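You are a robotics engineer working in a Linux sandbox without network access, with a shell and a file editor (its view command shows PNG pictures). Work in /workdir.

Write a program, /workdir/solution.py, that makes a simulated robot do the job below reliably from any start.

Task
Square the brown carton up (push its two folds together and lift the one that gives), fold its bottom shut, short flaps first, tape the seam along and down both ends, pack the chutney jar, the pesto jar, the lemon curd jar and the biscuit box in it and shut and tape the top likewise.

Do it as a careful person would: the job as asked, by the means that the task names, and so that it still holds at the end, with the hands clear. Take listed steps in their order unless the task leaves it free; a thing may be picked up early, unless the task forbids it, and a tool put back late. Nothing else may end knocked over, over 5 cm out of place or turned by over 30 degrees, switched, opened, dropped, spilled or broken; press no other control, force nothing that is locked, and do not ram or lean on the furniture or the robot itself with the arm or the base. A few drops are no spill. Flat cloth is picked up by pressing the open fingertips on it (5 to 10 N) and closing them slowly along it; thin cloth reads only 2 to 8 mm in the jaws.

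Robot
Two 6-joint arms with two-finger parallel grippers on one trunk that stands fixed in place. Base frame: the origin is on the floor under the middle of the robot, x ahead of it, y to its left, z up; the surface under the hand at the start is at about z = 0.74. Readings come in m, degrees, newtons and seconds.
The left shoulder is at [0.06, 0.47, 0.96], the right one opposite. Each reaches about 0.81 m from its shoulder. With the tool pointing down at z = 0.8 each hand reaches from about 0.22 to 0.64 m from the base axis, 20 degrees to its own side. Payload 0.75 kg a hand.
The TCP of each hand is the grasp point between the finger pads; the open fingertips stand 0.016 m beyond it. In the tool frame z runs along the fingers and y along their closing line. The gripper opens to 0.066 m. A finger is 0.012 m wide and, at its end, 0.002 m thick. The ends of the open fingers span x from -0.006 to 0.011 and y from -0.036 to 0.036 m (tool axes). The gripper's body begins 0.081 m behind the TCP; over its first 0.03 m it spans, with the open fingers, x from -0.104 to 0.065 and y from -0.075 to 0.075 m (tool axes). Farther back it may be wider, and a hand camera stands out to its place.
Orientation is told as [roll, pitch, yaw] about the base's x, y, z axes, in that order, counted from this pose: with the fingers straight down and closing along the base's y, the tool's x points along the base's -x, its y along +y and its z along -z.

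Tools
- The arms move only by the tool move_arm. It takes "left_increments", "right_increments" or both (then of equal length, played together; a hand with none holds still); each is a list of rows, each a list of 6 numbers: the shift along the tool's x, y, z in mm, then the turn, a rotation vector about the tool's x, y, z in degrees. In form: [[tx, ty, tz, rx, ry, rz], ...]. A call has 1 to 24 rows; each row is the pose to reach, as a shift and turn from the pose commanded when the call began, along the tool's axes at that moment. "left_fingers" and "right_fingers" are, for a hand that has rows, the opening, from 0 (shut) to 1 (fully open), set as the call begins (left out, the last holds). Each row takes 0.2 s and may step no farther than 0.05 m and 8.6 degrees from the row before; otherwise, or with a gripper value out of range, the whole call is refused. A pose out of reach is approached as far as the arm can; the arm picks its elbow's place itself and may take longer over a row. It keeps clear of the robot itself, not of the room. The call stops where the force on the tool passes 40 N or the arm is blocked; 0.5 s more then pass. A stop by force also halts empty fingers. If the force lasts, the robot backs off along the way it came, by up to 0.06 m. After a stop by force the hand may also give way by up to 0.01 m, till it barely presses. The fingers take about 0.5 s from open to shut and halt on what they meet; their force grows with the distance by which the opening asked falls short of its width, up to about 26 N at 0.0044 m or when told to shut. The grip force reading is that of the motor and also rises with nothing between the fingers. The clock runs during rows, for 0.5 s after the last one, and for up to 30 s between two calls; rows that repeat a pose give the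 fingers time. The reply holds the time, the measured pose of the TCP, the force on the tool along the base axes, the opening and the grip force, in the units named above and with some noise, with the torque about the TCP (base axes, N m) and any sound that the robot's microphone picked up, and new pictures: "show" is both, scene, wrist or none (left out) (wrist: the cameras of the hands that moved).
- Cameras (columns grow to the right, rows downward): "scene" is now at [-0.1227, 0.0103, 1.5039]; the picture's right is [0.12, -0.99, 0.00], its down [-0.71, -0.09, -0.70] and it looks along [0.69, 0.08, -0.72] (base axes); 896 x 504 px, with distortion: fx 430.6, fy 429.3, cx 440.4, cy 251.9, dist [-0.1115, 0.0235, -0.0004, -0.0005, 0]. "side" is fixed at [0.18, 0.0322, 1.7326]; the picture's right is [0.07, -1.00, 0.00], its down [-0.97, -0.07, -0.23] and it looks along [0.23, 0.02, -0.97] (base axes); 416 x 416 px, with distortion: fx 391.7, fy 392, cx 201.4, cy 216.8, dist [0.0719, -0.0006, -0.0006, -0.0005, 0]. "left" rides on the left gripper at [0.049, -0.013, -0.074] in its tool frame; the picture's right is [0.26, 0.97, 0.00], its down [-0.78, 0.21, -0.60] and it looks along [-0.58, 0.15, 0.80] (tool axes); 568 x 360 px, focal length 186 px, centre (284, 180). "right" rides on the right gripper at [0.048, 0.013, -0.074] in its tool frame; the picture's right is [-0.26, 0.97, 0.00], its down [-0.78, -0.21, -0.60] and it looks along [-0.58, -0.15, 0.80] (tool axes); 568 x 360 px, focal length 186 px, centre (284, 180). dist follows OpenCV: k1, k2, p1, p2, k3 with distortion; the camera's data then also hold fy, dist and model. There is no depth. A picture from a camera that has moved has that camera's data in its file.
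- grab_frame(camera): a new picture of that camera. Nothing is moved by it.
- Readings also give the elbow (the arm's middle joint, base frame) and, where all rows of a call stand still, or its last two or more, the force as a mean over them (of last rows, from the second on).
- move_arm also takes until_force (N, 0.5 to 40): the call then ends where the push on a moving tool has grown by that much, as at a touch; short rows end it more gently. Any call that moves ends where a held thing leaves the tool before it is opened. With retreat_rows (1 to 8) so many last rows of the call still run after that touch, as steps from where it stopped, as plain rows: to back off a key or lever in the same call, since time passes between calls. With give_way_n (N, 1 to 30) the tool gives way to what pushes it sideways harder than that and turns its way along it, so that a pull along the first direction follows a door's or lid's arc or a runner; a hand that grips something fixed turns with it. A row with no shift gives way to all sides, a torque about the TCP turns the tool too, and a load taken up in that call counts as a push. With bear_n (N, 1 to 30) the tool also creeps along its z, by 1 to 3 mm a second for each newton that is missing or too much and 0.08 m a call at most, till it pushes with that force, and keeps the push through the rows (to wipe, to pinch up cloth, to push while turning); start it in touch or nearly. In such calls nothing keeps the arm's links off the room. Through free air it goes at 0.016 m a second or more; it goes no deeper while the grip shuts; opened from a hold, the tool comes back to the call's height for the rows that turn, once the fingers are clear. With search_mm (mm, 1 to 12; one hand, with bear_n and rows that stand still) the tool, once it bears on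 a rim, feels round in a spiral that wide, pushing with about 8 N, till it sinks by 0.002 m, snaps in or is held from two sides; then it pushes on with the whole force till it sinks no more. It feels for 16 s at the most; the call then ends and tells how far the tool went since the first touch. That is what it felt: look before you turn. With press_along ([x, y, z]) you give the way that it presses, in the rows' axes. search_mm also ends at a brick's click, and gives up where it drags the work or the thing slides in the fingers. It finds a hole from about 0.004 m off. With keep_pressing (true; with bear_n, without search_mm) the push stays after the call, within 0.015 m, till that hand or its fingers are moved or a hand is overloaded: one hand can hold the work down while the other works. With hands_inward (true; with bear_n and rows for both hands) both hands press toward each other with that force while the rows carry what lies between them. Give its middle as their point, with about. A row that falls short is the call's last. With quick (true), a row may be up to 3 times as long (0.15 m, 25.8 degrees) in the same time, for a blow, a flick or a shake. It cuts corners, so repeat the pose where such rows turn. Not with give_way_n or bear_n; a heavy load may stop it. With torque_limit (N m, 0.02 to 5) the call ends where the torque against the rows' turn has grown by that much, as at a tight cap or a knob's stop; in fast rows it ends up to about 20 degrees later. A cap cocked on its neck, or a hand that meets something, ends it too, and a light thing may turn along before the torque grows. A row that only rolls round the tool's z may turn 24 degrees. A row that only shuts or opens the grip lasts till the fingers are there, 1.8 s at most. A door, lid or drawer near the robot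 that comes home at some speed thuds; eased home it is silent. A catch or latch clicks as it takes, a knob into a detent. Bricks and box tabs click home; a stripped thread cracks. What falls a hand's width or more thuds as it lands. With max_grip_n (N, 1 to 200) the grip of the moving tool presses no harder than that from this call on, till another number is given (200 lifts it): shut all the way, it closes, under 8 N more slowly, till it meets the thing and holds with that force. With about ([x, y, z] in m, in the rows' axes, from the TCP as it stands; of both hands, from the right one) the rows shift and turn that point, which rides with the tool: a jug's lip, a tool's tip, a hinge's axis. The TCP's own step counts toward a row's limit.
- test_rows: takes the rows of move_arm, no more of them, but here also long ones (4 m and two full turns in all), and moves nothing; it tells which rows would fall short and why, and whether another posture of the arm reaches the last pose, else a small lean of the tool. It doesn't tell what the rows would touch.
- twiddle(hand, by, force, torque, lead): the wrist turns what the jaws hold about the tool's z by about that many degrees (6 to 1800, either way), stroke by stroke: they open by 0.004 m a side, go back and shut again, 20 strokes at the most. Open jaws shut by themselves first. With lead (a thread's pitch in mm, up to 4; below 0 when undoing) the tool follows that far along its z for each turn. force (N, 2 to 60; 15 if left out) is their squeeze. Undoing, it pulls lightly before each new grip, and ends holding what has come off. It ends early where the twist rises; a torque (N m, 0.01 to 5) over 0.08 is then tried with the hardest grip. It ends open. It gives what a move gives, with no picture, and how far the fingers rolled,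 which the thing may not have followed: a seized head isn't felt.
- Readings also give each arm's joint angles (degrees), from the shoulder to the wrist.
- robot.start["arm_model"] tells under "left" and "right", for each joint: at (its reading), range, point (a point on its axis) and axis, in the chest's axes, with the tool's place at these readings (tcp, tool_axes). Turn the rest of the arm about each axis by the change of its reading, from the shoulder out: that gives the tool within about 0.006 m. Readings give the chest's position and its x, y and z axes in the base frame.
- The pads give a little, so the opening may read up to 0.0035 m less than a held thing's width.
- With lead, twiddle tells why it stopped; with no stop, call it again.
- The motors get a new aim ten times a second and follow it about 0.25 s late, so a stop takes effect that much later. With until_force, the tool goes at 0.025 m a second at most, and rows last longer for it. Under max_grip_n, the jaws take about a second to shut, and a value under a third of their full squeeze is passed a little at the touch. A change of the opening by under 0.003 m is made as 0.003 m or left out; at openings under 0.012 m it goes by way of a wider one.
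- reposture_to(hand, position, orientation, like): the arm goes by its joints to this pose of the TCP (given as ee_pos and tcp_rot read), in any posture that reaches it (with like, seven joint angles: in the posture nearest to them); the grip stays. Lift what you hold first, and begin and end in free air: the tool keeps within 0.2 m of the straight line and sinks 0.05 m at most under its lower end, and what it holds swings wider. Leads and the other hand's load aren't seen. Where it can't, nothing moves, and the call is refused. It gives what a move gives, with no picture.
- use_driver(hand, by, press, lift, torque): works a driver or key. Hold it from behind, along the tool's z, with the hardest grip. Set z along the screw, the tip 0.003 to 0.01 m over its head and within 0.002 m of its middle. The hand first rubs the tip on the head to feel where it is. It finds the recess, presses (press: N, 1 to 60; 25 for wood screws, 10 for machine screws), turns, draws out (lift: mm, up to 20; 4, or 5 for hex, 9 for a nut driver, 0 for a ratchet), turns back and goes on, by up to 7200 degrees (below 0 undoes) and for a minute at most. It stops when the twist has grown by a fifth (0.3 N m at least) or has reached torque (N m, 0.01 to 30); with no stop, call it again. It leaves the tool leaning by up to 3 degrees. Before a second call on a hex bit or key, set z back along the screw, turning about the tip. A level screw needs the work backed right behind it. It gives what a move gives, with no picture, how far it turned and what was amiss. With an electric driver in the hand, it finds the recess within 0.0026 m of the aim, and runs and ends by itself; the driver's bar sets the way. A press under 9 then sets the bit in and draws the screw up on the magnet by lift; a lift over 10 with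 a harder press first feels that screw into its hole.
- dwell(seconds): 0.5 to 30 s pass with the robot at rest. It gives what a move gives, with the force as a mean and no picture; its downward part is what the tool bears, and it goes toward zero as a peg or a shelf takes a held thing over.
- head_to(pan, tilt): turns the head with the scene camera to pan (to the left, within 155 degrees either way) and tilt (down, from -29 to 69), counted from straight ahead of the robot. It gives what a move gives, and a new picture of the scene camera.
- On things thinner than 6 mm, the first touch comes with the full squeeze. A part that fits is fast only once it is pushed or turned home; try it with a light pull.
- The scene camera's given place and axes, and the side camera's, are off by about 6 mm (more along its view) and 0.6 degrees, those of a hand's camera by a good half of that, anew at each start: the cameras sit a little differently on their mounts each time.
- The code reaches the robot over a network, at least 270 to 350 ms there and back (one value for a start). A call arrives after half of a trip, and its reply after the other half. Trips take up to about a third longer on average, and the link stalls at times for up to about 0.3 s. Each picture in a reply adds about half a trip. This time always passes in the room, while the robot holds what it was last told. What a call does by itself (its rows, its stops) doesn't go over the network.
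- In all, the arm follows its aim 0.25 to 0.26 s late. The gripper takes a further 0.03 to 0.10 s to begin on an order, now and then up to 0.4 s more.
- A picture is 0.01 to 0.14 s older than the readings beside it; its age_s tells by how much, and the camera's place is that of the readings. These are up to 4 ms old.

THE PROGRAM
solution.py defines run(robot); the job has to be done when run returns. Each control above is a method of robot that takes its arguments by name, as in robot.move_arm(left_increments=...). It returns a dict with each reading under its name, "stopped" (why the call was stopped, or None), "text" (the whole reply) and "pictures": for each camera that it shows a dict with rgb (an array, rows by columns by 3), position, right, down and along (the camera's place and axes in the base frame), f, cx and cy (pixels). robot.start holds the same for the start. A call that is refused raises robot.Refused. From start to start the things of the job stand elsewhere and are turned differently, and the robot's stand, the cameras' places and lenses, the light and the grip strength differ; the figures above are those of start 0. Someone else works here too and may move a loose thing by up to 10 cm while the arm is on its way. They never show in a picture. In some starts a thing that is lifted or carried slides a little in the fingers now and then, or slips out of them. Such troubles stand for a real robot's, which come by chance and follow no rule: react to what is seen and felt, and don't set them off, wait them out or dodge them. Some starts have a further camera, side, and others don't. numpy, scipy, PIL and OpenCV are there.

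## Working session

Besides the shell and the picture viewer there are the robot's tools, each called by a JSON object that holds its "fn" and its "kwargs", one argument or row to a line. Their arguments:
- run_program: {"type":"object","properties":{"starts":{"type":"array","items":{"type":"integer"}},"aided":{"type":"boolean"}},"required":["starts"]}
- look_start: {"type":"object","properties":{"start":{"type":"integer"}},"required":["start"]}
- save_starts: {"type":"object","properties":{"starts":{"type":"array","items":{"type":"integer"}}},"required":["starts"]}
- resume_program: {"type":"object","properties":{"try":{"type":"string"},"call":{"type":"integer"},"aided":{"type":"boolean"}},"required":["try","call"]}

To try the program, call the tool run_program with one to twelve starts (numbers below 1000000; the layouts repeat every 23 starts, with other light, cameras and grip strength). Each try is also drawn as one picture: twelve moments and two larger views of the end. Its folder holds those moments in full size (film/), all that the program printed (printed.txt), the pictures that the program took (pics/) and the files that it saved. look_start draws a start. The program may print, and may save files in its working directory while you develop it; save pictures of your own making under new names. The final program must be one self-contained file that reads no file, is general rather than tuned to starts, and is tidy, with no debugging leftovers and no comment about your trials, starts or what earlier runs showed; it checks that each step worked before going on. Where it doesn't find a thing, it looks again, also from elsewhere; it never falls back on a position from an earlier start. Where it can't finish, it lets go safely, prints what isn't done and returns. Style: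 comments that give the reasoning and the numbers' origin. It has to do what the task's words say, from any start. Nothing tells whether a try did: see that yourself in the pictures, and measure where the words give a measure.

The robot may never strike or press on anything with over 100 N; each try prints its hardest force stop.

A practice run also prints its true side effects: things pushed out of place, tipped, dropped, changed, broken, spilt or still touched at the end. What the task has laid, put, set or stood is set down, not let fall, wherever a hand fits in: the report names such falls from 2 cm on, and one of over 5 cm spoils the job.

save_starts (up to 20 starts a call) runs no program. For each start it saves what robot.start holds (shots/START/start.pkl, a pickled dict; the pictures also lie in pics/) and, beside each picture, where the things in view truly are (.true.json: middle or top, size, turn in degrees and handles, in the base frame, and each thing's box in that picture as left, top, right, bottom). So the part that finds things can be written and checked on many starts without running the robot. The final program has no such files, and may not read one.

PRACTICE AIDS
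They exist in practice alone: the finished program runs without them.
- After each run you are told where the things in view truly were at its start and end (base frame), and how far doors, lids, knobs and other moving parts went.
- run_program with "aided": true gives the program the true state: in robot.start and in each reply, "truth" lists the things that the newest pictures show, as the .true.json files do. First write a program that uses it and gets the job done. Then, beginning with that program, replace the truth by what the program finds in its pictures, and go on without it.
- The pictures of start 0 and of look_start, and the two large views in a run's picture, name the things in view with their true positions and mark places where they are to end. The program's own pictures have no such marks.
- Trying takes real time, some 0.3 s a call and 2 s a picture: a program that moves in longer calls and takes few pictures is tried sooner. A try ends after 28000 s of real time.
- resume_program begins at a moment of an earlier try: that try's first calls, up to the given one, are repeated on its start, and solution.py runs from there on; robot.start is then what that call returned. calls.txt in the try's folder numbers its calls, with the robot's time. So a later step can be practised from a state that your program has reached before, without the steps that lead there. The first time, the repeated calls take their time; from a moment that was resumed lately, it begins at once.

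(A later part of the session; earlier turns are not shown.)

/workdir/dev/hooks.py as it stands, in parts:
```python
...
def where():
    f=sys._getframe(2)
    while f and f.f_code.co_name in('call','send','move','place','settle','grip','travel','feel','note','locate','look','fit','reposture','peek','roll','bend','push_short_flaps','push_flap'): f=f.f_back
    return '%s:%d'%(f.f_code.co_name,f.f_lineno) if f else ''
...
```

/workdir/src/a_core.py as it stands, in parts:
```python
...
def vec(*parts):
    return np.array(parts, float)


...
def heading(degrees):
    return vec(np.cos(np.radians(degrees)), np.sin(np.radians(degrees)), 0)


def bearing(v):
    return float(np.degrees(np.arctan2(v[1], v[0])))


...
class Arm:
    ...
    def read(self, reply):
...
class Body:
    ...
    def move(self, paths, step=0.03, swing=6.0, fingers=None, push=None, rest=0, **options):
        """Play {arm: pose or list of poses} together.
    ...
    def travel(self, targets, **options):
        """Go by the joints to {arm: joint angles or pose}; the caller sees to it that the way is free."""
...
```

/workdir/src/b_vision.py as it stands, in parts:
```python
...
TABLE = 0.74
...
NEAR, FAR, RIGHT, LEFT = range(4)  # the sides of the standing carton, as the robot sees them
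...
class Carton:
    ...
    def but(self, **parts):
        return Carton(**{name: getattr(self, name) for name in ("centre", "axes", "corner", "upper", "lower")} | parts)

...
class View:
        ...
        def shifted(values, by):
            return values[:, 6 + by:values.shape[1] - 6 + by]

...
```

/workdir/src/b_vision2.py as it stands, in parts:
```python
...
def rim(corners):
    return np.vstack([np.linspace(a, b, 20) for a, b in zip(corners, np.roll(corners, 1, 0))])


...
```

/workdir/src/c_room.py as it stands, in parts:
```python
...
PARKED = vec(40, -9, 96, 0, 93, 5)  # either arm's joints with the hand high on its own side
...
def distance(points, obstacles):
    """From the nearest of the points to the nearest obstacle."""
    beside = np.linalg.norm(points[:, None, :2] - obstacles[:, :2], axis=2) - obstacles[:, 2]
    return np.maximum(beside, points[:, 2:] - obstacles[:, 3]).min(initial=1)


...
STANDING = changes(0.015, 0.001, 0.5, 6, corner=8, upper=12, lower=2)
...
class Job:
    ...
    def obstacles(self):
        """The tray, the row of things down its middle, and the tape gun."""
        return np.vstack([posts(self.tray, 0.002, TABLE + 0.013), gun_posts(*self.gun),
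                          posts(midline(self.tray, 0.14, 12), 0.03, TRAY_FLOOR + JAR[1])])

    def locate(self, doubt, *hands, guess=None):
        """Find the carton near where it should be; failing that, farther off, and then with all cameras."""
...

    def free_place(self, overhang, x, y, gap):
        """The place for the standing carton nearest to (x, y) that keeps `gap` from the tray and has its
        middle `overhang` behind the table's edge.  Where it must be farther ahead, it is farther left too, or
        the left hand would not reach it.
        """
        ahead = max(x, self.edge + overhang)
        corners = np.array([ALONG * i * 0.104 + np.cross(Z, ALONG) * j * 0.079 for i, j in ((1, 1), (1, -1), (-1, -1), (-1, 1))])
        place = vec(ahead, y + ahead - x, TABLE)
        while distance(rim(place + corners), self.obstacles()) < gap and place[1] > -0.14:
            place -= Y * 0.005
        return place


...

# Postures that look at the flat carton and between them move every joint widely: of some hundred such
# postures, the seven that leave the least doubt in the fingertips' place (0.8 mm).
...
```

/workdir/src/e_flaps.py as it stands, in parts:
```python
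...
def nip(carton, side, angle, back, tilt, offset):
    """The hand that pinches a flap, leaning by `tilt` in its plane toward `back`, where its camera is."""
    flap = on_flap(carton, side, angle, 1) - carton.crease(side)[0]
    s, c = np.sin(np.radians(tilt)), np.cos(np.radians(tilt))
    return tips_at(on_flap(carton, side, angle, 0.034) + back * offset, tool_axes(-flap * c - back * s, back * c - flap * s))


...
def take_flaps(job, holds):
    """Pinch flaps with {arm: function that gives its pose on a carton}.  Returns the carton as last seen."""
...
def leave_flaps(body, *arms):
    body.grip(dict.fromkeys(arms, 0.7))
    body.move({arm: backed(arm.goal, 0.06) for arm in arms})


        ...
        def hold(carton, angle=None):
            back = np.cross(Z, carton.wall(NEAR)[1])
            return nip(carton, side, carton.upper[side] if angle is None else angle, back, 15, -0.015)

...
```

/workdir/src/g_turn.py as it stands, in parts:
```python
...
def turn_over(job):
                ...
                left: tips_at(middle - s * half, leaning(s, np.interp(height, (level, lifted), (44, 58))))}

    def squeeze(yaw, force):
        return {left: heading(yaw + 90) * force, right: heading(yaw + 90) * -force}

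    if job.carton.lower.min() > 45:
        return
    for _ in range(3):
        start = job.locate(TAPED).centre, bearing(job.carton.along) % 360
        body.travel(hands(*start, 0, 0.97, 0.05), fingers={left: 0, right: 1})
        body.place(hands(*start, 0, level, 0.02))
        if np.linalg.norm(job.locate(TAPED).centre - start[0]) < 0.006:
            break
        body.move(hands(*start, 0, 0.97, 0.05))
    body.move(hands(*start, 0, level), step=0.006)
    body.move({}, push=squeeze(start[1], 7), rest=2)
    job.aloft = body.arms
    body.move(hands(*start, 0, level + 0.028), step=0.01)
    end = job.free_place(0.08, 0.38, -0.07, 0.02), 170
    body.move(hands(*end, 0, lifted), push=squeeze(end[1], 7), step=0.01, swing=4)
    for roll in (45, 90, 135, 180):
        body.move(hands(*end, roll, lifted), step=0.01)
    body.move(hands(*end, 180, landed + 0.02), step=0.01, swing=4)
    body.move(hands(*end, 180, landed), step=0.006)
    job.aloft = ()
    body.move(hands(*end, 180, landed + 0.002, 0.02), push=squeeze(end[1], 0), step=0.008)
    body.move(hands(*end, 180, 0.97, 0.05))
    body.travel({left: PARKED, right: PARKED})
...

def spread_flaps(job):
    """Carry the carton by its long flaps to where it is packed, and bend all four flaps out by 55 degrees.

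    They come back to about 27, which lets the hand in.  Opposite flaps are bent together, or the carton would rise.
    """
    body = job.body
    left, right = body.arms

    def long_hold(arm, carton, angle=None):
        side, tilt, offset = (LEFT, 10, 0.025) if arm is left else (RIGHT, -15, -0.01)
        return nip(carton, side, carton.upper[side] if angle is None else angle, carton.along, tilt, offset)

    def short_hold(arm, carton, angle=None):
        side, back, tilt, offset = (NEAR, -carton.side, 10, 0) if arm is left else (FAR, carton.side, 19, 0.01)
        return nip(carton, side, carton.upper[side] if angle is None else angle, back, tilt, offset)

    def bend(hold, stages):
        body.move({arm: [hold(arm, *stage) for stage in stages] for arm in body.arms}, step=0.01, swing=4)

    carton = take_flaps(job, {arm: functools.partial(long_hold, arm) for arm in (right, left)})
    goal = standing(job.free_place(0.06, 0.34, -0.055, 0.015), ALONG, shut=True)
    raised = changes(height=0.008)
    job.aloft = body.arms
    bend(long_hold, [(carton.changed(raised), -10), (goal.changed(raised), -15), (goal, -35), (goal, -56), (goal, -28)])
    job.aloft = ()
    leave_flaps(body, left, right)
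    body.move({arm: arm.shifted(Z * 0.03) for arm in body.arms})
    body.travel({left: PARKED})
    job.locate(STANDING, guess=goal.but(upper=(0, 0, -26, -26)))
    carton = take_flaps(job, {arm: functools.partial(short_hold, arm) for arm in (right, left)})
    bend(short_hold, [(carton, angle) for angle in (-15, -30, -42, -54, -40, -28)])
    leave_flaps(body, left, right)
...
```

```bash
cd /workdir && cat dev/t1.py; cat src/d_square.py
```

```text
exec(open('/workdir/dev/dry.py').read())
for l in map(int,sys.argv[2:]):
    print('######',l); j=FakeJob(l); w=sys.argv[1]
    if 'q' in w: play(j,square_up)
    j.carton=standing(j.free_place(0.08, 0.355, -0.07, 0.03),heading(float(os.environ.get('YAW',160))))
    if 'b' in w: play(j,seal)
    j.carton=j.carton.but(upper=90)
    if 'f' in w: play(j,turn_over,spread_flaps)
    j.carton=standing(j.free_place(0.06, 0.34, -0.055, 0.015),ALONG,True).but(upper=-26)
    if 'p' in w: play(j,pack)
    if 't' in w: play(j,seal)


# ----------------------------------------------------------------------------
# Squaring the carton.  It comes flat with its bottom flaps toward the robot.  `origin` is on the table under
# the middle of its lower long wall, and `across` runs from its left fold to its right one.
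# ----------------------------------------------------------------------------
def flat_frame(carton):
    return flat(carton.wall(LEFT)[0]) + Z * TABLE, unit(flat(carton.along))


def footprint(origin, across, spare=0.0):
    up = np.cross(Z, across) * (HEIGHT / 2 + FLAP)
    start, end = origin - across * LENGTH / 2, origin + across * (LENGTH / 2 + WIDTH + spare)
    return rim(np.array([start - up, start + up, end + up, end - up]))


def corner_at(point, toward, tilt):
    """The shut, leaning hand with the upper corner of its 12 mm wide fingertips at `point`."""
    axes = leaning(toward, tilt)
    return tips_at(point + axes[:, 0] * 0.006, axes)


def beside_folds(body, origin, across, gap, height):
    """The push only buckles the carton where it acts on the creases themselves, 3.5 and 9 mm above the table.

    A fingertip that stands on the table meets them with its upper corner when it leans by 15 and by 42 degrees.
    """
    return {body.left: corner_at(origin - across * (LENGTH / 2 + gap) + Z * (height + 0.003), across, 15),
            body.right: corner_at(origin + across * (LENGTH / 2 + WIDTH + gap) + Z * (height + 0.008), -across, 42)}


def in_fold(crease, across, angle):
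    """The right hand with its fingertip's corner in the notch of the fold, which turns half as fast as the
    wall that rises from `crease`; and the way from there to the other fold.
    """
    wall = turn(np.cross(across, Z), angle) @ across * WIDTH
    return corner_at(crease + wall, -across, np.interp(angle, (20, 50, 90), (42, 25, 3))), -unit(across * LENGTH + wall)


def opening(stop, crease, across):
    """Left pose, right pose, way to push and the tube, stage by stage; the left fingertips begin at `stop`.

    The creases spring back by 50 degrees, so the tube is opened to 80 to stay open at 30.  The rising left
    wall would meet the left hand's camera: that hand leans away, a little sideways to keep its wrist bent.
    Meanwhile the tube is handed to the right, so that it does not lean over the tray, and turned to where
    the right wrist stays bent when it takes the flap.
    """
    for angle, aside, ahead, lean, share in ((46, 0.01, 0, 15, 0), (50, 0.04, 0, 22, 0.5), (62, 0.06, 0, 33, 1), (82, 0.07, 0, 42, 1),
                                             (62, 0.06, 0.01, 33, 1), (48, 0.05, 0.02, 22, 1), (32, 0.04, 0.025, 15, 1)):
        swing = turn(Z, (-72 - bearing(across)) * share)
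        way, tips = swing @ across, stop + across * aside + np.cross(Z, across) * ahead
        axes = tool_axes(way * np.tan(np.radians(lean)) + np.cross(way, Z) * (lean - 15) / 90 - Z, -way)
        there = tips + swing @ (crease - stop)
        yield tips_at(tips, axes), *in_fold(there, way, angle), lying(there - way * LENGTH / 2, way, 28)


def roof_grasp(carton, back, lift, dip):
    """The right hand at the lying tube's upper bottom flap, its fingers `dip` degrees below level.

    Dipped like the forearm, by about 50 degrees, they swerve to the right to keep the wrist bent.
    """
    across = unit(flat(carton.along))
    up = np.cross(Z, across)
    point = carton.crease(RIGHT)[0] + across * 0.02 - up * (0.05 + back) + Z * lift
    return point, turn(Z, np.interp(dip, (30, 50), (0, -22))) @ tool_axes(turn(across, -dip) @ up, across)


# There is no room behind the flap for a straight way in: the lower finger swings under its edge.
ROOF_WAY = (0.035, 0.03, 50), (0.018, 0.005, 40), (0, 0, 28)


def squaring_place(job):
    """Where, between tray and tape gun, the hands have the most room for squaring the carton."""
    body, obstacles = job.body, job.obstacles()

    def margins(origin, across):
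        outline = footprint(origin, across)
        yield min(distance(outline, obstacles), 0.64 - outline[:, 0].max(), origin[0] - across[0] * 0.12 - job.edge)
        for arm, pose in beside_folds(body, origin, across, 0.018, 0).items():
            yield leeway(arm, pose, obstacles)
        stages = list(opening(origin - across * LENGTH / 2, origin + across * LENGTH / 2, across))
        for stage in ROOF_WAY[-2:]:
            yield leeway(body.right, roof_grasp(stages[-1][3], *stage), obstacles)
        for pose, *_ in stages[3::3]:
            yield leeway(body.left, pose, obstacles) + 0.005

    best = -1, None
    for x, y, yaw in itertools.product(np.arange(0.35, 0.47, 0.015), np.arange(-0.2, 0.04, 0.015), range(-105, -44, 5)):
        place, cost, merit = (vec(x, y, TABLE), heading(yaw)), 0.05 * np.hypot(x - 0.39, y + 0.1) + 0.0001 * abs(yaw + 70), 1
        for margin in margins(*place):
            merit = min(merit, min(margin, 0.03) - cost)
            if merit < best[0]:
                break
        else:
            best = merit, place
    return best[1]


def pads(spots, origin, across, height=0.0):
    """The open hands on {arm: (across, up)} of the flat carton.  Fingertips only grip within 15 degrees of upright."""
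    poses = {}
    for arm, (right, up) in spots.items():
        spot = origin + across * right + np.cross(Z, across) * up + Z * height
        poses[arm] = tips_at(spot, leaning(unit(flat(spot - arm.shoulder)), 12 if arm.name == "left" else 4))
    return poses


def plan_drag(job, start, goal):
    """Where the hands press on the flat carton, and the way they slide it by, between the tray and the tape gun."""
    body, obstacles = job.body, job.obstacles()
    farthest = max(0.64, footprint(*start)[:, 0].max()) + 0.01
    choices = [{body.left: (-0.055, up), body.right: (0.19, 0)} for up in (0, -0.04, -0.08, 0.04, 0.08)]

    def clearance(frame):
        outline = footprint(*frame)
        return min(distance(outline, obstacles), farthest - outline[:, 0].max(), 0.02)

    def reach(spots, frame):
        return min(leeway(arm, pose, obstacles) for arm, pose in pads(spots, *frame, 0.02).items())

    def route(bulge, late):
        """Poses about the carton's middle, with a bulge in the way and the turn made early or late."""
        ends = [origin + across * WIDTH / 2 for origin, across in (start, goal)]
        for share in np.linspace(0, 1, 9):
            across = heading(bearing(start[1]) + wrap(bearing(goal[1]) - bearing(start[1])) * share ** late)
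            yield ends[0] + (ends[1] - ends[0]) * share + bulge * np.sin(share * np.pi) - across * WIDTH / 2, across

    ways = [list(route(vec(x, y, 0), late)) for x in (0, -0.03) for y in (0, 0.03, -0.03) for late in (1, 0.4, 2.5)]
    for way, spots in itertools.product(sorted(ways, key=lambda way: -sum(map(clearance, way))), choices):
        if all(reach(spots, frame) > 0.005 for frame in way):
            return spots, way
    # One hand cannot turn the carton; it only brings it to where the other one reaches.
    frames = [(start[0] + vec(x, y, 0), start[1]) for x in np.arange(0.02, -0.15, -0.02) for y in np.arange(-0.02, 0.2, 0.02)]
    end = max(frames, key=lambda frame: min(clearance(frame), frame[0][0] - job.edge - 0.04,
                                            max(reach(spots, frame) for spots in choices[::2]))
              - 0.02 * np.linalg.norm(frame[0] - goal[0]))
    return {body.right: (WIDTH / 2, 0)}, [start, end]


def drag_flat(job, goal, tolerance):
    """Slide the flat carton under the fingertips till no point of it is farther from its goal than `tolerance`."""
    body = job.body
    for _ in range(8):
        start = flat_frame(job.locate(FLAT))
        if np.linalg.norm(footprint(*start) - footprint(*goal), axis=1).max() < tolerance:
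            return
        hands, way = plan_drag(job, start, goal)
        body.travel(pads(hands, *start, 0.11), fingers=dict.fromkeys(hands, 1))
        body.place(pads(hands, *start, 0.035))
        if np.linalg.norm(flat_frame(job.locate(FLAT))[0] - start[0]) < 0.015:  # still where it was
            body.move(pads(hands, *start, 0.026))
            body.feel(dict.fromkeys(hands, -Z), 0.04, lag=0.0025, step=0.003)
            heights = {arm: arm.goal[0][2] - pose[0][2] for arm, pose in pads(hands, *start).items()}
            body.move({arm: [pads(hands, *frame, heights[arm])[arm] for frame in way[1:]] for arm in hands}, step=0.012, swing=3)
            for _ in range(2):  # the soft arms trail by a centimetre and more
                body.move({arm: arm.shifted(flat(pose[0] - arm.pose[0])) for arm, pose in pads(hands, *way[-1]).items()}, step=0.012)
            body.move({arm: (arm.pose[0] + Z * 0.01, arm.goal[1]) for arm in hands})
            job.carton = lying(*way[-1])
        body.move({arm: arm.shifted(Z * 0.1) for arm in hands})
        body.travel(dict.fromkeys(hands, PARKED))
        tolerance += 0.002
    raise Failed("the flat carton does not follow the hands")


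def pop_open(job, attempt):
    """Push the two folds together and lift the right one till the tube pops open, then open it wide.

    Each attempt pushes harder, and every other one a millimetre higher on the fold.  A tube that has once
    popped stays ajar.
    """
    body = job.body
    left, right = body.arms
    origin, across = flat_frame(job.carton)
    ajar = job.carton.corner if job.carton.corner > 7 else None

    def hands(height):
        poses = beside_folds(body, origin, across, 0.014, height)
        if ajar:
            poses[right] = in_fold(origin + across * (LENGTH / 2 + 0.014) + Z * (height - 0.004), across, ajar)[0]
        return poses

    body.travel(hands(0.12), fingers={left: 0, right: 0})
    body.place(hands(0.03))
    if np.linalg.norm(flat_frame(job.locate(LYING))[0] - origin) > 0.006:
        return
    body.place(hands(0.01))
    body.feel({left: -Z} if ajar else {left: -Z, right: -Z}, 0.03, lag=0.003, step=0.003)
    body.move({left: (flat(left.goal[0]) + Z * (left.pose[0][2] - 0.004), left.goal[1]),
               right: (flat(right.goal[0]) + Z * (right.pose[0][2] + attempt % 2 * 0.001), right.goal[1])})
    if not body.feel({right: -across}, 0.11, lag=0.006 if ajar else 0.014, step=0.007):  # the left arm yields by 3 cm
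        return
    right.goal = right.pose[0], right.goal[1]
    crease = right.tips - right.goal[1][:, 0] * 0.006 - turn(np.cross(across, Z), ajar or 2) @ across * WIDTH
    # It buckles at 15 to 20 N.  At 44 degrees the fold of a carton that is still flat lies 23 mm outside the arc.
    for angle, force in ((2, 6), (6, 12), (10, 18), (14, 21), (21, 12), (32, 7), (44, 6))[5 if ajar else 0:]:
        pose, way = in_fold(crease, across, angle)
        body.move({right: pose}, push={right: way * force * (1 + attempt / 20)}, step=0.01, rest=1)
        if abs(right.lag @ across) > 0.012:
            body.move({right: in_fold(crease + across * 0.012, across, ajar or 2)[0]}, push={right: 0 * Z}, step=0.01)
            return
    job.carton = job.carton.changed(changes(corner=12))
    # Pushed along the table, the left fingertips would dig in.
    body.move({left: (left.pose[0] + Z * 0.005, left.goal[1])})
    for stop, pose, way, job.carton in opening(left.goal[0] + left.goal[1][:, 2] * TIP, crease, across):
        body.move({left: stop, right: pose}, push={right: way * 6}, step=0.012, swing=4)
    body.move({}, push={right: 0 * Z})


def open_tube(job):
    """From the flat carton to a tube that lies open by about 30 degrees."""
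    body = job.body
    left, right = body.arms
    place = squaring_place(job)
    for attempt in range(6):
        if job.locate(LYING).corner > 23:
            return
        if job.carton.corner < 7:
            body.travel({right: PARKED})
            job.carton = lying(*flat_frame(job.carton))
            drag_flat(job, place, 0.014)
        with contextlib.suppress(Stopped):
            pop_open(job, attempt)
        across = flat_frame(job.carton)[1]
        body.move({right: [right.shifted(across * 0.015), right.shifted(across * 0.015 + Z * 0.1)],
                   left: [left.shifted(Z * 0.03 - across * 0.015), left.shifted(Z * 0.15 - across * 0.03)]},
                  push={right: 0 * Z})
        body.travel({left: PARKED})
    raise Failed("the carton does not pop open")


def holds_card(arm):
    """A 3.5 mm board reads 2 to 4 mm in the jaws."""
    return 0.0013 < arm.gap < 0.007


def pinch(crease, outward, angle, back):
    """The hand that holds a flap by its free edge, `angle` degrees inward from upright."""
    flap = turn(np.cross(outward, Z), angle) @ Z
    return crease + flap * 0.05, tool_axes(-flap, back)


def long_flaps(body, place, yaw, corner, spreads=(0, 0)):
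    """Both hands' poses on the long flaps of a tube that hangs 2 cm above `place`.

    They hold toward opposite corners, so that bringing them together squares the tube.
    """
    centre, along = place + Z * (FLAP + HEIGHT + 0.02), heading(yaw)
    side, half = np.cross(Z, along), heading(yaw + corner) * WIDTH / 2
    return {body.left: pinch(centre - half - along * 0.04, -side, -spreads[0], along),
            body.right: pinch(centre + half + along * 0.02, side, -spreads[1], along)}


def lift_tube(job, place):
    """Take the lying tube by its upper bottom flap and let it hang bottom up."""
    body, right = job.body, job.body.right
    for _ in range(3):
        body.move({right: roof_grasp(job.carton, 0.03, 0.11, 75)}, fingers={right: 0.65})
        tube = job.locate(LYING)
        way = [roof_grasp(tube, *stage) for stage in ROOF_WAY]
        body.place({right: way[0]}, step=0.02, swing=4)
        body.place({right: way[1:]}, step=0.012, swing=4)
        body.grip({right: 0})
        if holds_card(right):
            break
        body.grip({right: 0.65})
        body.move({right: way[1::-1]}, step=0.012, swing=4)
    else:
        raise Failed("the right hand does not get hold of the tube's flap")
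    job.aloft = right,
    # Turning about the level long edge keeps the tube's weight from shearing it.
    hung = long_flaps(body, place + vec(-0.035, -0.05, 0), -112, tube.corner)[right]
    body.place({right: [roof_grasp(tube, -0.01, 0.07, 32), roof_grasp(tube, -0.02, 0.135, 50),
                        roof_grasp(tube, -0.02, 0.18, 90), hung]}, step=0.015, swing=4)
    job.locate(HANGING, guess=tube.carried(roof_grasp(tube, 0, 0, 0), right.pose))


def lift_standing_tube(job, place):
    """Take a tube that already stands, but askew, by its right flap."""
    body, right = job.body, job.body.right
    tube = take_flaps(job, {right: lambda carton: nip(carton, RIGHT, carton.upper[RIGHT], carton.along, 0, 0.02)})
    job.aloft, start = (right,), right.pose
    hung = long_flaps(body, place + vec(-0.02, -0.02, 0), np.interp(tube.corner, (30, 90), (-115, -155)), tube.corner)[right]
    body.place({right: [right.shifted(Z * 0.02), hung]}, step=0.012, swing=4)
    job.locate(HANGING, guess=tube.carried(start, right.pose))


def bend_square(job, place):
    """The left hand takes the other long flap, both bend the hanging tube square, and the right sets it down."""
    body = job.body
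    left, right = body.arms
    for _ in range(3):
        along = unit(flat(job.carton.along))
        point, axes = pinch(job.carton.crease(LEFT)[0] - along * 0.04, np.cross(along, Z), 0, along)
        # Wider open, the inner finger would land on the short flap next to this one.
        body.travel({left: (point + Z * 0.06 + Y * 0.02, axes)}, fingers={left: 0.42})
        body.place({left: (point + Z * 0.045, axes)})
        body.move({left: (point, axes)}, step=0.015)
        body.grip({left: 0})
        if holds_card(left) and left.lag[2] > -0.008:
            break
        body.grip({left: 0.42})
        body.move({left: left.shifted(Z * 0.07)})
        job.locate(HANGING, left)
    else:
        raise Failed("the left hand does not get hold of the tube's flap")
    # The creases spring back by about 47 degrees: bent to their limit of 135 they leave the tube square.
    # A crease is stiff till it has once been bent by 20 degrees.  The left flap is loosened here, for a
    # push to fold it later; the right one stays stiff, for the short flaps to square the tube against.
    for x, y, yaw, corner, spreads in (
            (-0.025, -0.03, -135, 60, (5, 5)), (-0.015, 0, -155, 90, (20, 5)), (-0.015, 0.01, -170, 115, (40, 5)),
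            (-0.015, 0.01, -175, 148, (52, 5)), (-0.015, 0.01, -175, 122, (30, 5)), (-0.025, 0.02, -172, 104, (-8, 6))):
        if corner > min(job.carton.corner, 89):
            body.move(long_flaps(body, place + vec(x, y, 0), yaw, corner, spreads), step=0.01, swing=4)
    body.grip({left: 0.7})
    body.move({left: left.shifted(Z * 0.05 + Y * 0.03)})
    body.travel({left: PARKED})


def set_down(job, place):
    """The right hand, which holds the right long flap, stands the tube on `place`."""
    body, right = job.body, job.body.right
    over = long_flaps(body, place, bearing(ALONG), 90)[right]
    body.place({right: over}, step=0.01, swing=4)
    tube = job.locate(HANGING, guess=standing(place, ALONG).changed(changes(height=0.02)))
    body.move({right: right.shifted(flat(place - tube.centre) - Z * 0.008)}, step=0.01)
    body.feel({right: -Z}, 0.025, lag=0.002, step=0.003)
    job.aloft = ()
    body.grip({right: 0.7})
    body.move({right: right.shifted(Z * 0.06)})
    job.locate(STANDING, guess=standing(place, ALONG).but(corner=tube.corner))


def sight_flat(job, view):
    """Seek the flat carton all over the table."""
    carton, shares = job.eyes.fit(view.search(lying(vec(0.46, -0.08, 0), -Y), 120, 60), FLAT, [view])
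    job.carton = carton if shares[0] > 0.6 else None
    return job.carton


def get_ready(job):
    """Find the things, bring the flat carton between the hands and calibrate on it."""
    body = job.body
    for arm in body.arms:
        body.reposture(arm, ASIDE)
    body.call("head_to", pan=-5, tilt=52)  # the head then stays, so that its camera's calibration holds
    job.survey()
    job.seek("carton", lambda view: sight_flat(job, view), body.right, vec(0.45, -0.15, 0))
    drag_flat(job, squaring_place(job), 0.04)
    calibrate(job)
    job.survey()


def square_up(job):
    """Make a square tube of the carton and stand it bottom up."""
    place = job.free_place(0.08, 0.355, -0.07, 0.03)
    bending = vec(0.345, min(place[1], -0.07), TABLE)
    if job.carton.up[2] < 0.5:
        open_tube(job)
        lift_tube(job, bending)
    else:
        lift_standing_tube(job, bending)
    bend_square(job, bending)
    set_down(job, place)
    if abs(job.carton.corner - 90) > 15:
        raise Failed("the tube does not stay square")
```

```bash
cd /workdir && cat dev/dry.py | head -90
```

```text
"""dry.py LAYOUT step,step,... : play steps offline with perfect tracking and perfect guesses"""
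import glob,os,sys
for f in sorted(glob.glob('/workdir/src/*.py')): exec(compile(open(f).read(),f,'exec'))
exec(open('/workdir/dev/hooks.py').read())
from scipy.spatial import cKDTree
np.set_printoptions(precision=3,suppress=True,linewidth=200)
def jp(q): return ' '.join('%4.0f'%x for x in q) if q is not None else 'none'
def _box(x,y,z,d=.012):
    g=[np.linspace(a,b,int(abs(b-a)/d)+2) for a,b in(x,y,z)]; P=np.stack(np.meshgrid(*g,indexing='ij'),-1).reshape(-1,3)
    return P[np.any([np.isclose(P[:,i],e) for i,r in enumerate((x,y,z)) for e in r],0)]
def handpts(arm): return np.vstack([_box((-.023,.023),(-.075,.075),(-.111,-.081)),_box((-.104,-.04),(-.022,.022),(-.13,-.085)),_box((.037,.065),(.013*arm.sign-.013,.013*arm.sign+.013),(-.088,-.06)),_box((-.035,.035),(-.035,.035),(-.22,-.111))])
def fingerpts(g):
    P=[]
    for z in np.linspace(.016,-.081,12):
        t=(.016-z)/.075; w=.002+.03*min(t*1.2,1); x=.006+.014*min(t,1)
        P+=[(i,sg*(g/2+j),z) for sg in(1,-1) for i in(-x,0,x) for j in np.linspace(0,w,4)]
    return np.array(P)
def gunpts():
    P=[(e,n,z) for e in np.linspace(-.153,-.033,12) for n in(-.03,-.006) for z in(-.012,.012)]
    P+=[(.04+.051*np.cos(t),.0115+.051*np.sin(t),z) for t in np.linspace(0,6.28,24) for z in(-.025,0,.025)]
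    return (np.array(P)-(.141,-.0505,0))@GUN_AXES.T+ROLLER
def boxd(P,B):
    m,ax,h=B; d=np.abs(np.einsum('bij,nbj->nbi',ax,P[:,None]-m))-h
    return (np.linalg.norm(np.maximum(d,0),axis=2)+np.minimum(d.max(2),0)).min()
VERBOSE=False; SEATED=float(os.environ.get('SEAT',49))
class FakeBody(_Body):
    def __init__(s,job):
        s.job=job; s.left,s.right=s.arms=Arm('left'),Arm('right'); s.T={}; s.heard=type('H',(),dict(clear=lambda *a:0,count=lambda *a:9))(); s.n=0; s.time=0; s.tr={a:[] for a in s.arms}; s.open={a:.066 for a in s.arms}; s.HP={a:handpts(a) for a in s.arms}
        for a in s.arms:
            a.joints=a.told_joints=PARKED; a.told=a.pose=a.chain(a.joints)[2]; a.gap=.0035; a.force=np.zeros(3); a.lose_command()
            def aim(pose,a=a,f=Arm.aim):
                q0=a.goal_joints; r=f(a,pose); s.tr[a].append((a.goal_joints,np.abs(a.goal_joints-q0).max())); return r
            a.aim=aim
    def reposture(s,a,q): a.joints=a.told_joints=q; a.told=a.pose=a.chain(q)[2]; a.lose_command(); a.lost=False
    def send(s,rows,fingers=None,**o):
        for a,f in (fingers or {}).items(): s.open[a]=.066*f; a.gap=.022 if 'gun' in where() else getattr(s,'width',.0035) if f==0 else .066*f
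        n=max(len(s.tr[a]) for a in s.arms); cl={a:{} for a in s.arms}; hh=9; s.time+=n*.2+1; s.n+=1; j=s.job; ob=j.obstacles() if where().split(':')[0] not in('take_thing','put_in','bring_nearer') else np.vstack([posts([],0,0)]+[t.posts() for t in sorted([t for t in j.things if t not in j.packed],key=lambda t:np.linalg.norm(t.top-s.left.shoulder))[1:]]); B=j.carton.boards()
        for i in range(n):
            PP=[]
            for a in s.arms:
                p,R=a.chain(s.tr[a][min(i,len(s.tr[a])-1)][0] if s.tr[a] else a.goal_joints)[2]
                P=p+s.HP[a]@R.T; gun=a.nose[0]>.05
                if gun: P=np.vstack([P,p+gunpts()@R.T])
                PP.append(np.vstack([P,p+fingerpts(s.open[a])@R.T]))
                if s.tr[a]:
                    for k,v in dict(box=boxd(P[::2],B),plat=np.maximum(P[:,0]-.2,P[:,2]-.825).min(),obst=distance(P[::2],ob),table=P[:,2].min()-.74).items(): cl[a][k]=min(v,cl[a].get(k,9))
            hh=min(hh,cKDTree(PP[0]).query(PP[1])[0].min())
        for a in rows:
            a.pose=a.goal; a.joints=a.told_joints=a.goal_joints; a.sent=rows[a][-1]; t=s.tr[a]; s.tr[a]=[]
            if not t: continue
            w=min(room(q) for q,_ in t),min(abs(q[4]) for q,_ in t),max(d for _,d in t),min(np.hypot(*(a.chain(q)[1]-a.shoulder)[:2]) for q,_ in t)
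            sp=max(np.linalg.norm(a.chain(q)[1]-a.shoulder) for q,_ in t); bad=(sp>float(os.environ.get('SP',9))) or w[0]<6 or w[1]<20 or w[2]>17 or w[3]<.135 or hh<.012 or min(cl[a].values())<float(os.environ.get('BAD',.008))
            if (bad or VERBOSE) and len(t)>1: print(where(),a.name[0],jp(a.joints),ii(a.tips,1000),'room %.0f q5 %.0f step %.0f rad %.2f'%w,'sp %.0f'%(sp*1000),'hh %.3f'%hh if hh<.03 else '',*['%s %.3f'%kv for kv in cl[a].items() if kv[1]<float(os.environ.get('CL',.02))])
    def call(s,*a,**k): return dict(text='',stopped=None)
    def feel(s,ways,reach,*a,**k): s.move({a:a.shifted(w*reach*.4) for a,w in ways.items()}); return list(ways)
class FakeJob(_Job):
    def __init__(s,layout):
        s.body=FakeBody(s); s.eyes=type('E',(),dict(look=lambda *a:None))(); globals()['find_gun']=lambda *a:s.gun
        s.edge,s.tray,s.gun,fl,s.sq=pickle.load(open('/workdir/v/layouts.pkl','rb'))[layout]; s.carton=lying(*fl); s.packed=[]; s.gun_home=s.carried=None
        import json; T={}
        for f in glob.glob('/workdir/shots/%d/pics/*.true.json'%layout):
            d=json.load(open(f)); T.update({t['name']:t for t in d['things']})
        s.things=[Thing(flat(t['centre'])+Z*t['foot_top_z'][1],None if 'jar' in n else heading(t['yaw']+90)) for n,t in T.items() if 'jar' in n or 'biscuit' in n]
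        globals()['things_in']=lambda job,v,around,half:[t for t in s.things if t not in s.packed and np.abs(t.top-around)[:2].max()<half]
        globals()['taped']=lambda *a:True; globals()['find_seat']=lambda job,c:(job.body.travel({job.body.right:(lambda p:(p[0]+c.side*.13,p[1]))(roller_at(c,SEAT,-.145,.02,112,-14,-4))}),SEATED)[1]; globals()['check_hold']=globals()['check_shut']=lambda *a:None
    def locate(s,doubt,*hands,guess=None,**k): s.carton=guess or s.carton; return s.carton
    def survey(s): pass
    def seek_gun(s): pass
    def peek(s,*a): pass
    def mark(s,*a): pass
def play(job,*steps):
    for st in steps:
        try: st(job); print('== %s done t %.0f'%(st.__name__,job.body.time))
        except Failed as e: print('FAILED',e,*['%s:%d'%(f.name,f.lineno) for f in traceback.extract_tb(e.__traceback__)[1:]]); return
```

```bash
cd /workdir && cp -r src old/src_111 && python3 - <<'E'
import re
def sub(f,a,b,n=1):
    s=open('src/'+f).read(); assert s.count(a)>=1,(f,a); assert n==0 or s.count(a)==n,(f,a,s.count(a)); open('src/'+f,'w').write(s.replace(a,b))
# places
s=open('src/c_room.py').read(); a=s.index("    def free_place("); b=s.index("# Postures that look at the flat")
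open('src/c_room.py','w').write(s[:a]+'''    def free_place(self, x, y, along, overhang, gap):
        """The place for the standing carton nearest to (x, y) that has its middle `overhang` behind the
        table's edge and keeps `gap` from the tray.
        """
        place = vec(max(x, self.edge + overhang), y, TABLE)
        corners = np.array([along * i * 0.104 + np.cross(Z, along) * j * 0.079 for i, j in ((1, 1), (1, -1), (-1, -1), (-1, 1))])
        while distance(rim(place + corners), self.obstacles()) < gap and place[1] > -0.14:
            place -= Y * 0.005
        return place


# The seam's direction.  For taping, the right hand has to reach round both ends with the gun; for packing,
# the left hand has to reach down into the far corners.
TAPING, PACKING = heading(148), heading(160)

'''+s[b:])
sub('d_square.py','ALONG','TAPING',0)
sub('d_square.py','''    place = job.free_place(0.08, 0.355, -0.07, 0.03)
    bending = vec(0.345, min(place[1], -0.07), TABLE)
''','''    place = job.free_place(0.355, -0.09, TAPING, 0.08, 0.03)
    bending = vec(0.345, place[1] + 0.01, TABLE)
''')
sub('g_turn.py','''bearing(job.carton.along) % 360
''','''max(bearing(job.carton.along) % 360, 157)  # the squeeze turns it so far
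''')
sub('g_turn.py','''    end = job.free_place(0.08, 0.38, -0.07, 0.02), 170
''','''    end = job.free_place(0.38, -0.07, heading(170), 0.08, 0.02), 170
''')
s=open('src/g_turn.py').read(); a=s.index("def spread_flaps(")
open('src/g_turn.py','w').write(s[:a]+'''def long_hold(arm, carton, angle=None):
    side, tilt, offset = (LEFT, 10, 0.025) if arm.name == "left" else (RIGHT, -15, -0.01)
    return nip(carton, side, carton.upper[side] if angle is None else angle, carton.along, tilt, offset)


def short_hold(arm, carton, angle=None):
    side, back, tilt, offset = (NEAR, -carton.side, 10, 0) if arm.name == "left" else (FAR, carton.side, 19, 0.01)
    return nip(carton, side, carton.upper[side] if angle is None else angle, back, tilt, offset)


def work_flaps(job, hold, stages):
    """Pinch two opposite flaps and take them through stages(carton as it is) of (carton, the flaps' angle)."""
    body = job.body
    carton = take_flaps(job, {arm: functools.partial(hold, arm) for arm in (body.right, body.left)})
    job.aloft = body.arms
    body.move({arm: [hold(arm, *stage) for stage in stages(carton)] for arm in body.arms}, step=0.01, swing=4)
    job.aloft = ()
    leave_flaps(body, *body.arms)
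    body.move({arm: arm.shifted(Z * 0.03) for arm in body.arms})
    body.travel(dict.fromkeys(body.arms, PARKED))
    end, angle = stages(carton)[-1]
    job.locate(STANDING, guess=end.but(upper=np.where((hold is short_hold, hold is long_hold), angle, [carton.upper[:2], carton.upper[2:]][0]).repeat(1)))
''')
E
sed -n 1,80p src/b_vision.py
```

```text
# ----------------------------------------------------------------------------
# The carton: a parallelogram of four walls with a flap at either end of each.
# ----------------------------------------------------------------------------
TABLE = 0.74
LENGTH, WIDTH, HEIGHT, FLAP, BOARD = 0.2, 0.15, 0.101, 0.074, 0.0035
NEAR, FAR, RIGHT, LEFT = range(4)  # the sides of the standing carton, as the robot sees them
SLOT = 0.003  # a flap is this much shorter than its wall at either end


class Carton:
    """`axes` are the long walls' direction, the one across them and the tube's axis.

    `corner` is the angle between the walls, 90 being square.  `upper` and `lower` hold the flaps'
    angles, by side: 0 in line with the wall, 90 shut.
    """

    def __init__(self, centre, axes, corner=90.0, upper=0.0, lower=0.0):
        self.centre, self.axes, self.corner = centre, axes, corner
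        self.upper, self.lower = np.ones(4) * upper, np.ones(4) * lower
        self.along, self.side, self.up = axes.T

    def changed(self, by):
        """by: as changes() gives it.  A change of the corner leaves the left wall where it is."""
        axes, corner = spin(by[3:6]) @ self.axes, self.corner + by[6]
        centre = self.centre + by[:3] + axes @ (heading(corner) - heading(self.corner)) * WIDTH / 2
        return Carton(centre, axes, corner, self.upper + by[7:11], self.lower + by[11:])

    def but(self, **parts):
        return Carton(**{name: getattr(self, name) for name in ("centre", "axes", "corner", "upper", "lower")} | parts)

    def carried(self, start, end):
        """The carton after the hand that holds it has gone from the pose `start` to the pose `end`."""
        change = end[1] @ start[1].T
        return self.but(centre=end[0] + change @ (self.centre - start[0]), axes=change @ self.axes)

    @property
    def mouth(self):
        """The middle between the upper short flaps' creases."""
        return self.centre + self.up * (HEIGHT / 2 - BOARD)

    @property
    def lid(self):
        """The middle of the shut upper flaps' outer face."""
        return self.centre + self.up * (HEIGHT + BOARD) / 2

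    def wall(self, side):
        """Middle of the board, outward direction and half the length of a wall."""
        short = self.axes @ heading(self.corner)
        offset, outward, half = ((self.along * LENGTH / 2, np.cross(short, self.up), WIDTH / 2) if side < RIGHT
                                 else (short * WIDTH / 2, self.side, LENGTH / 2))
        sign = -1 if side % 2 else 1
        return self.centre + (offset + outward * BOARD / 2) * sign, outward * sign, half

    def crease(self, side, end=1):
        """Middle of a flap's crease and the direction out of the box.  Short flaps fold one board lower."""
        middle, outward, _ = self.wall(side)
        return middle + self.up * end * (HEIGHT / 2 - BOARD * (side < RIGHT)), outward

    def boards(self):
        """Middles, axes (length, height, thickness) and half sizes of the twelve boards."""
        middles, axes, halves = [], [], []
        for side in range(4):
            middle, outward, half = self.wall(side)
            length = np.cross(self.up, outward)
            middles.append(middle)
            axes.append([length, self.up, outward])
            halves.append([half, HEIGHT / 2 - BOARD * (side < RIGHT), BOARD / 2])
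            for end, angle in ((1, self.upper[side]), (-1, self.lower[side])):
                s, c = np.sin(np.radians(angle)), np.cos(np.radians(angle))
                flap = self.up * end * c - outward * s
                middles.append(middle + self.up * end * halves[side * 3][1] + flap * (FLAP / 2 + 0.001))
                axes.append([length, flap, outward * c + self.up * end * s])
                halves.append([half - SLOT, FLAP / 2, BOARD / 2])
        return np.array(middles), np.array(axes), np.array(halves)


def lying(origin, across, corner=2.0):
    """The carton on its left wall, whose middle is over `origin`; at 2 degrees it is flat, as it comes."""
```

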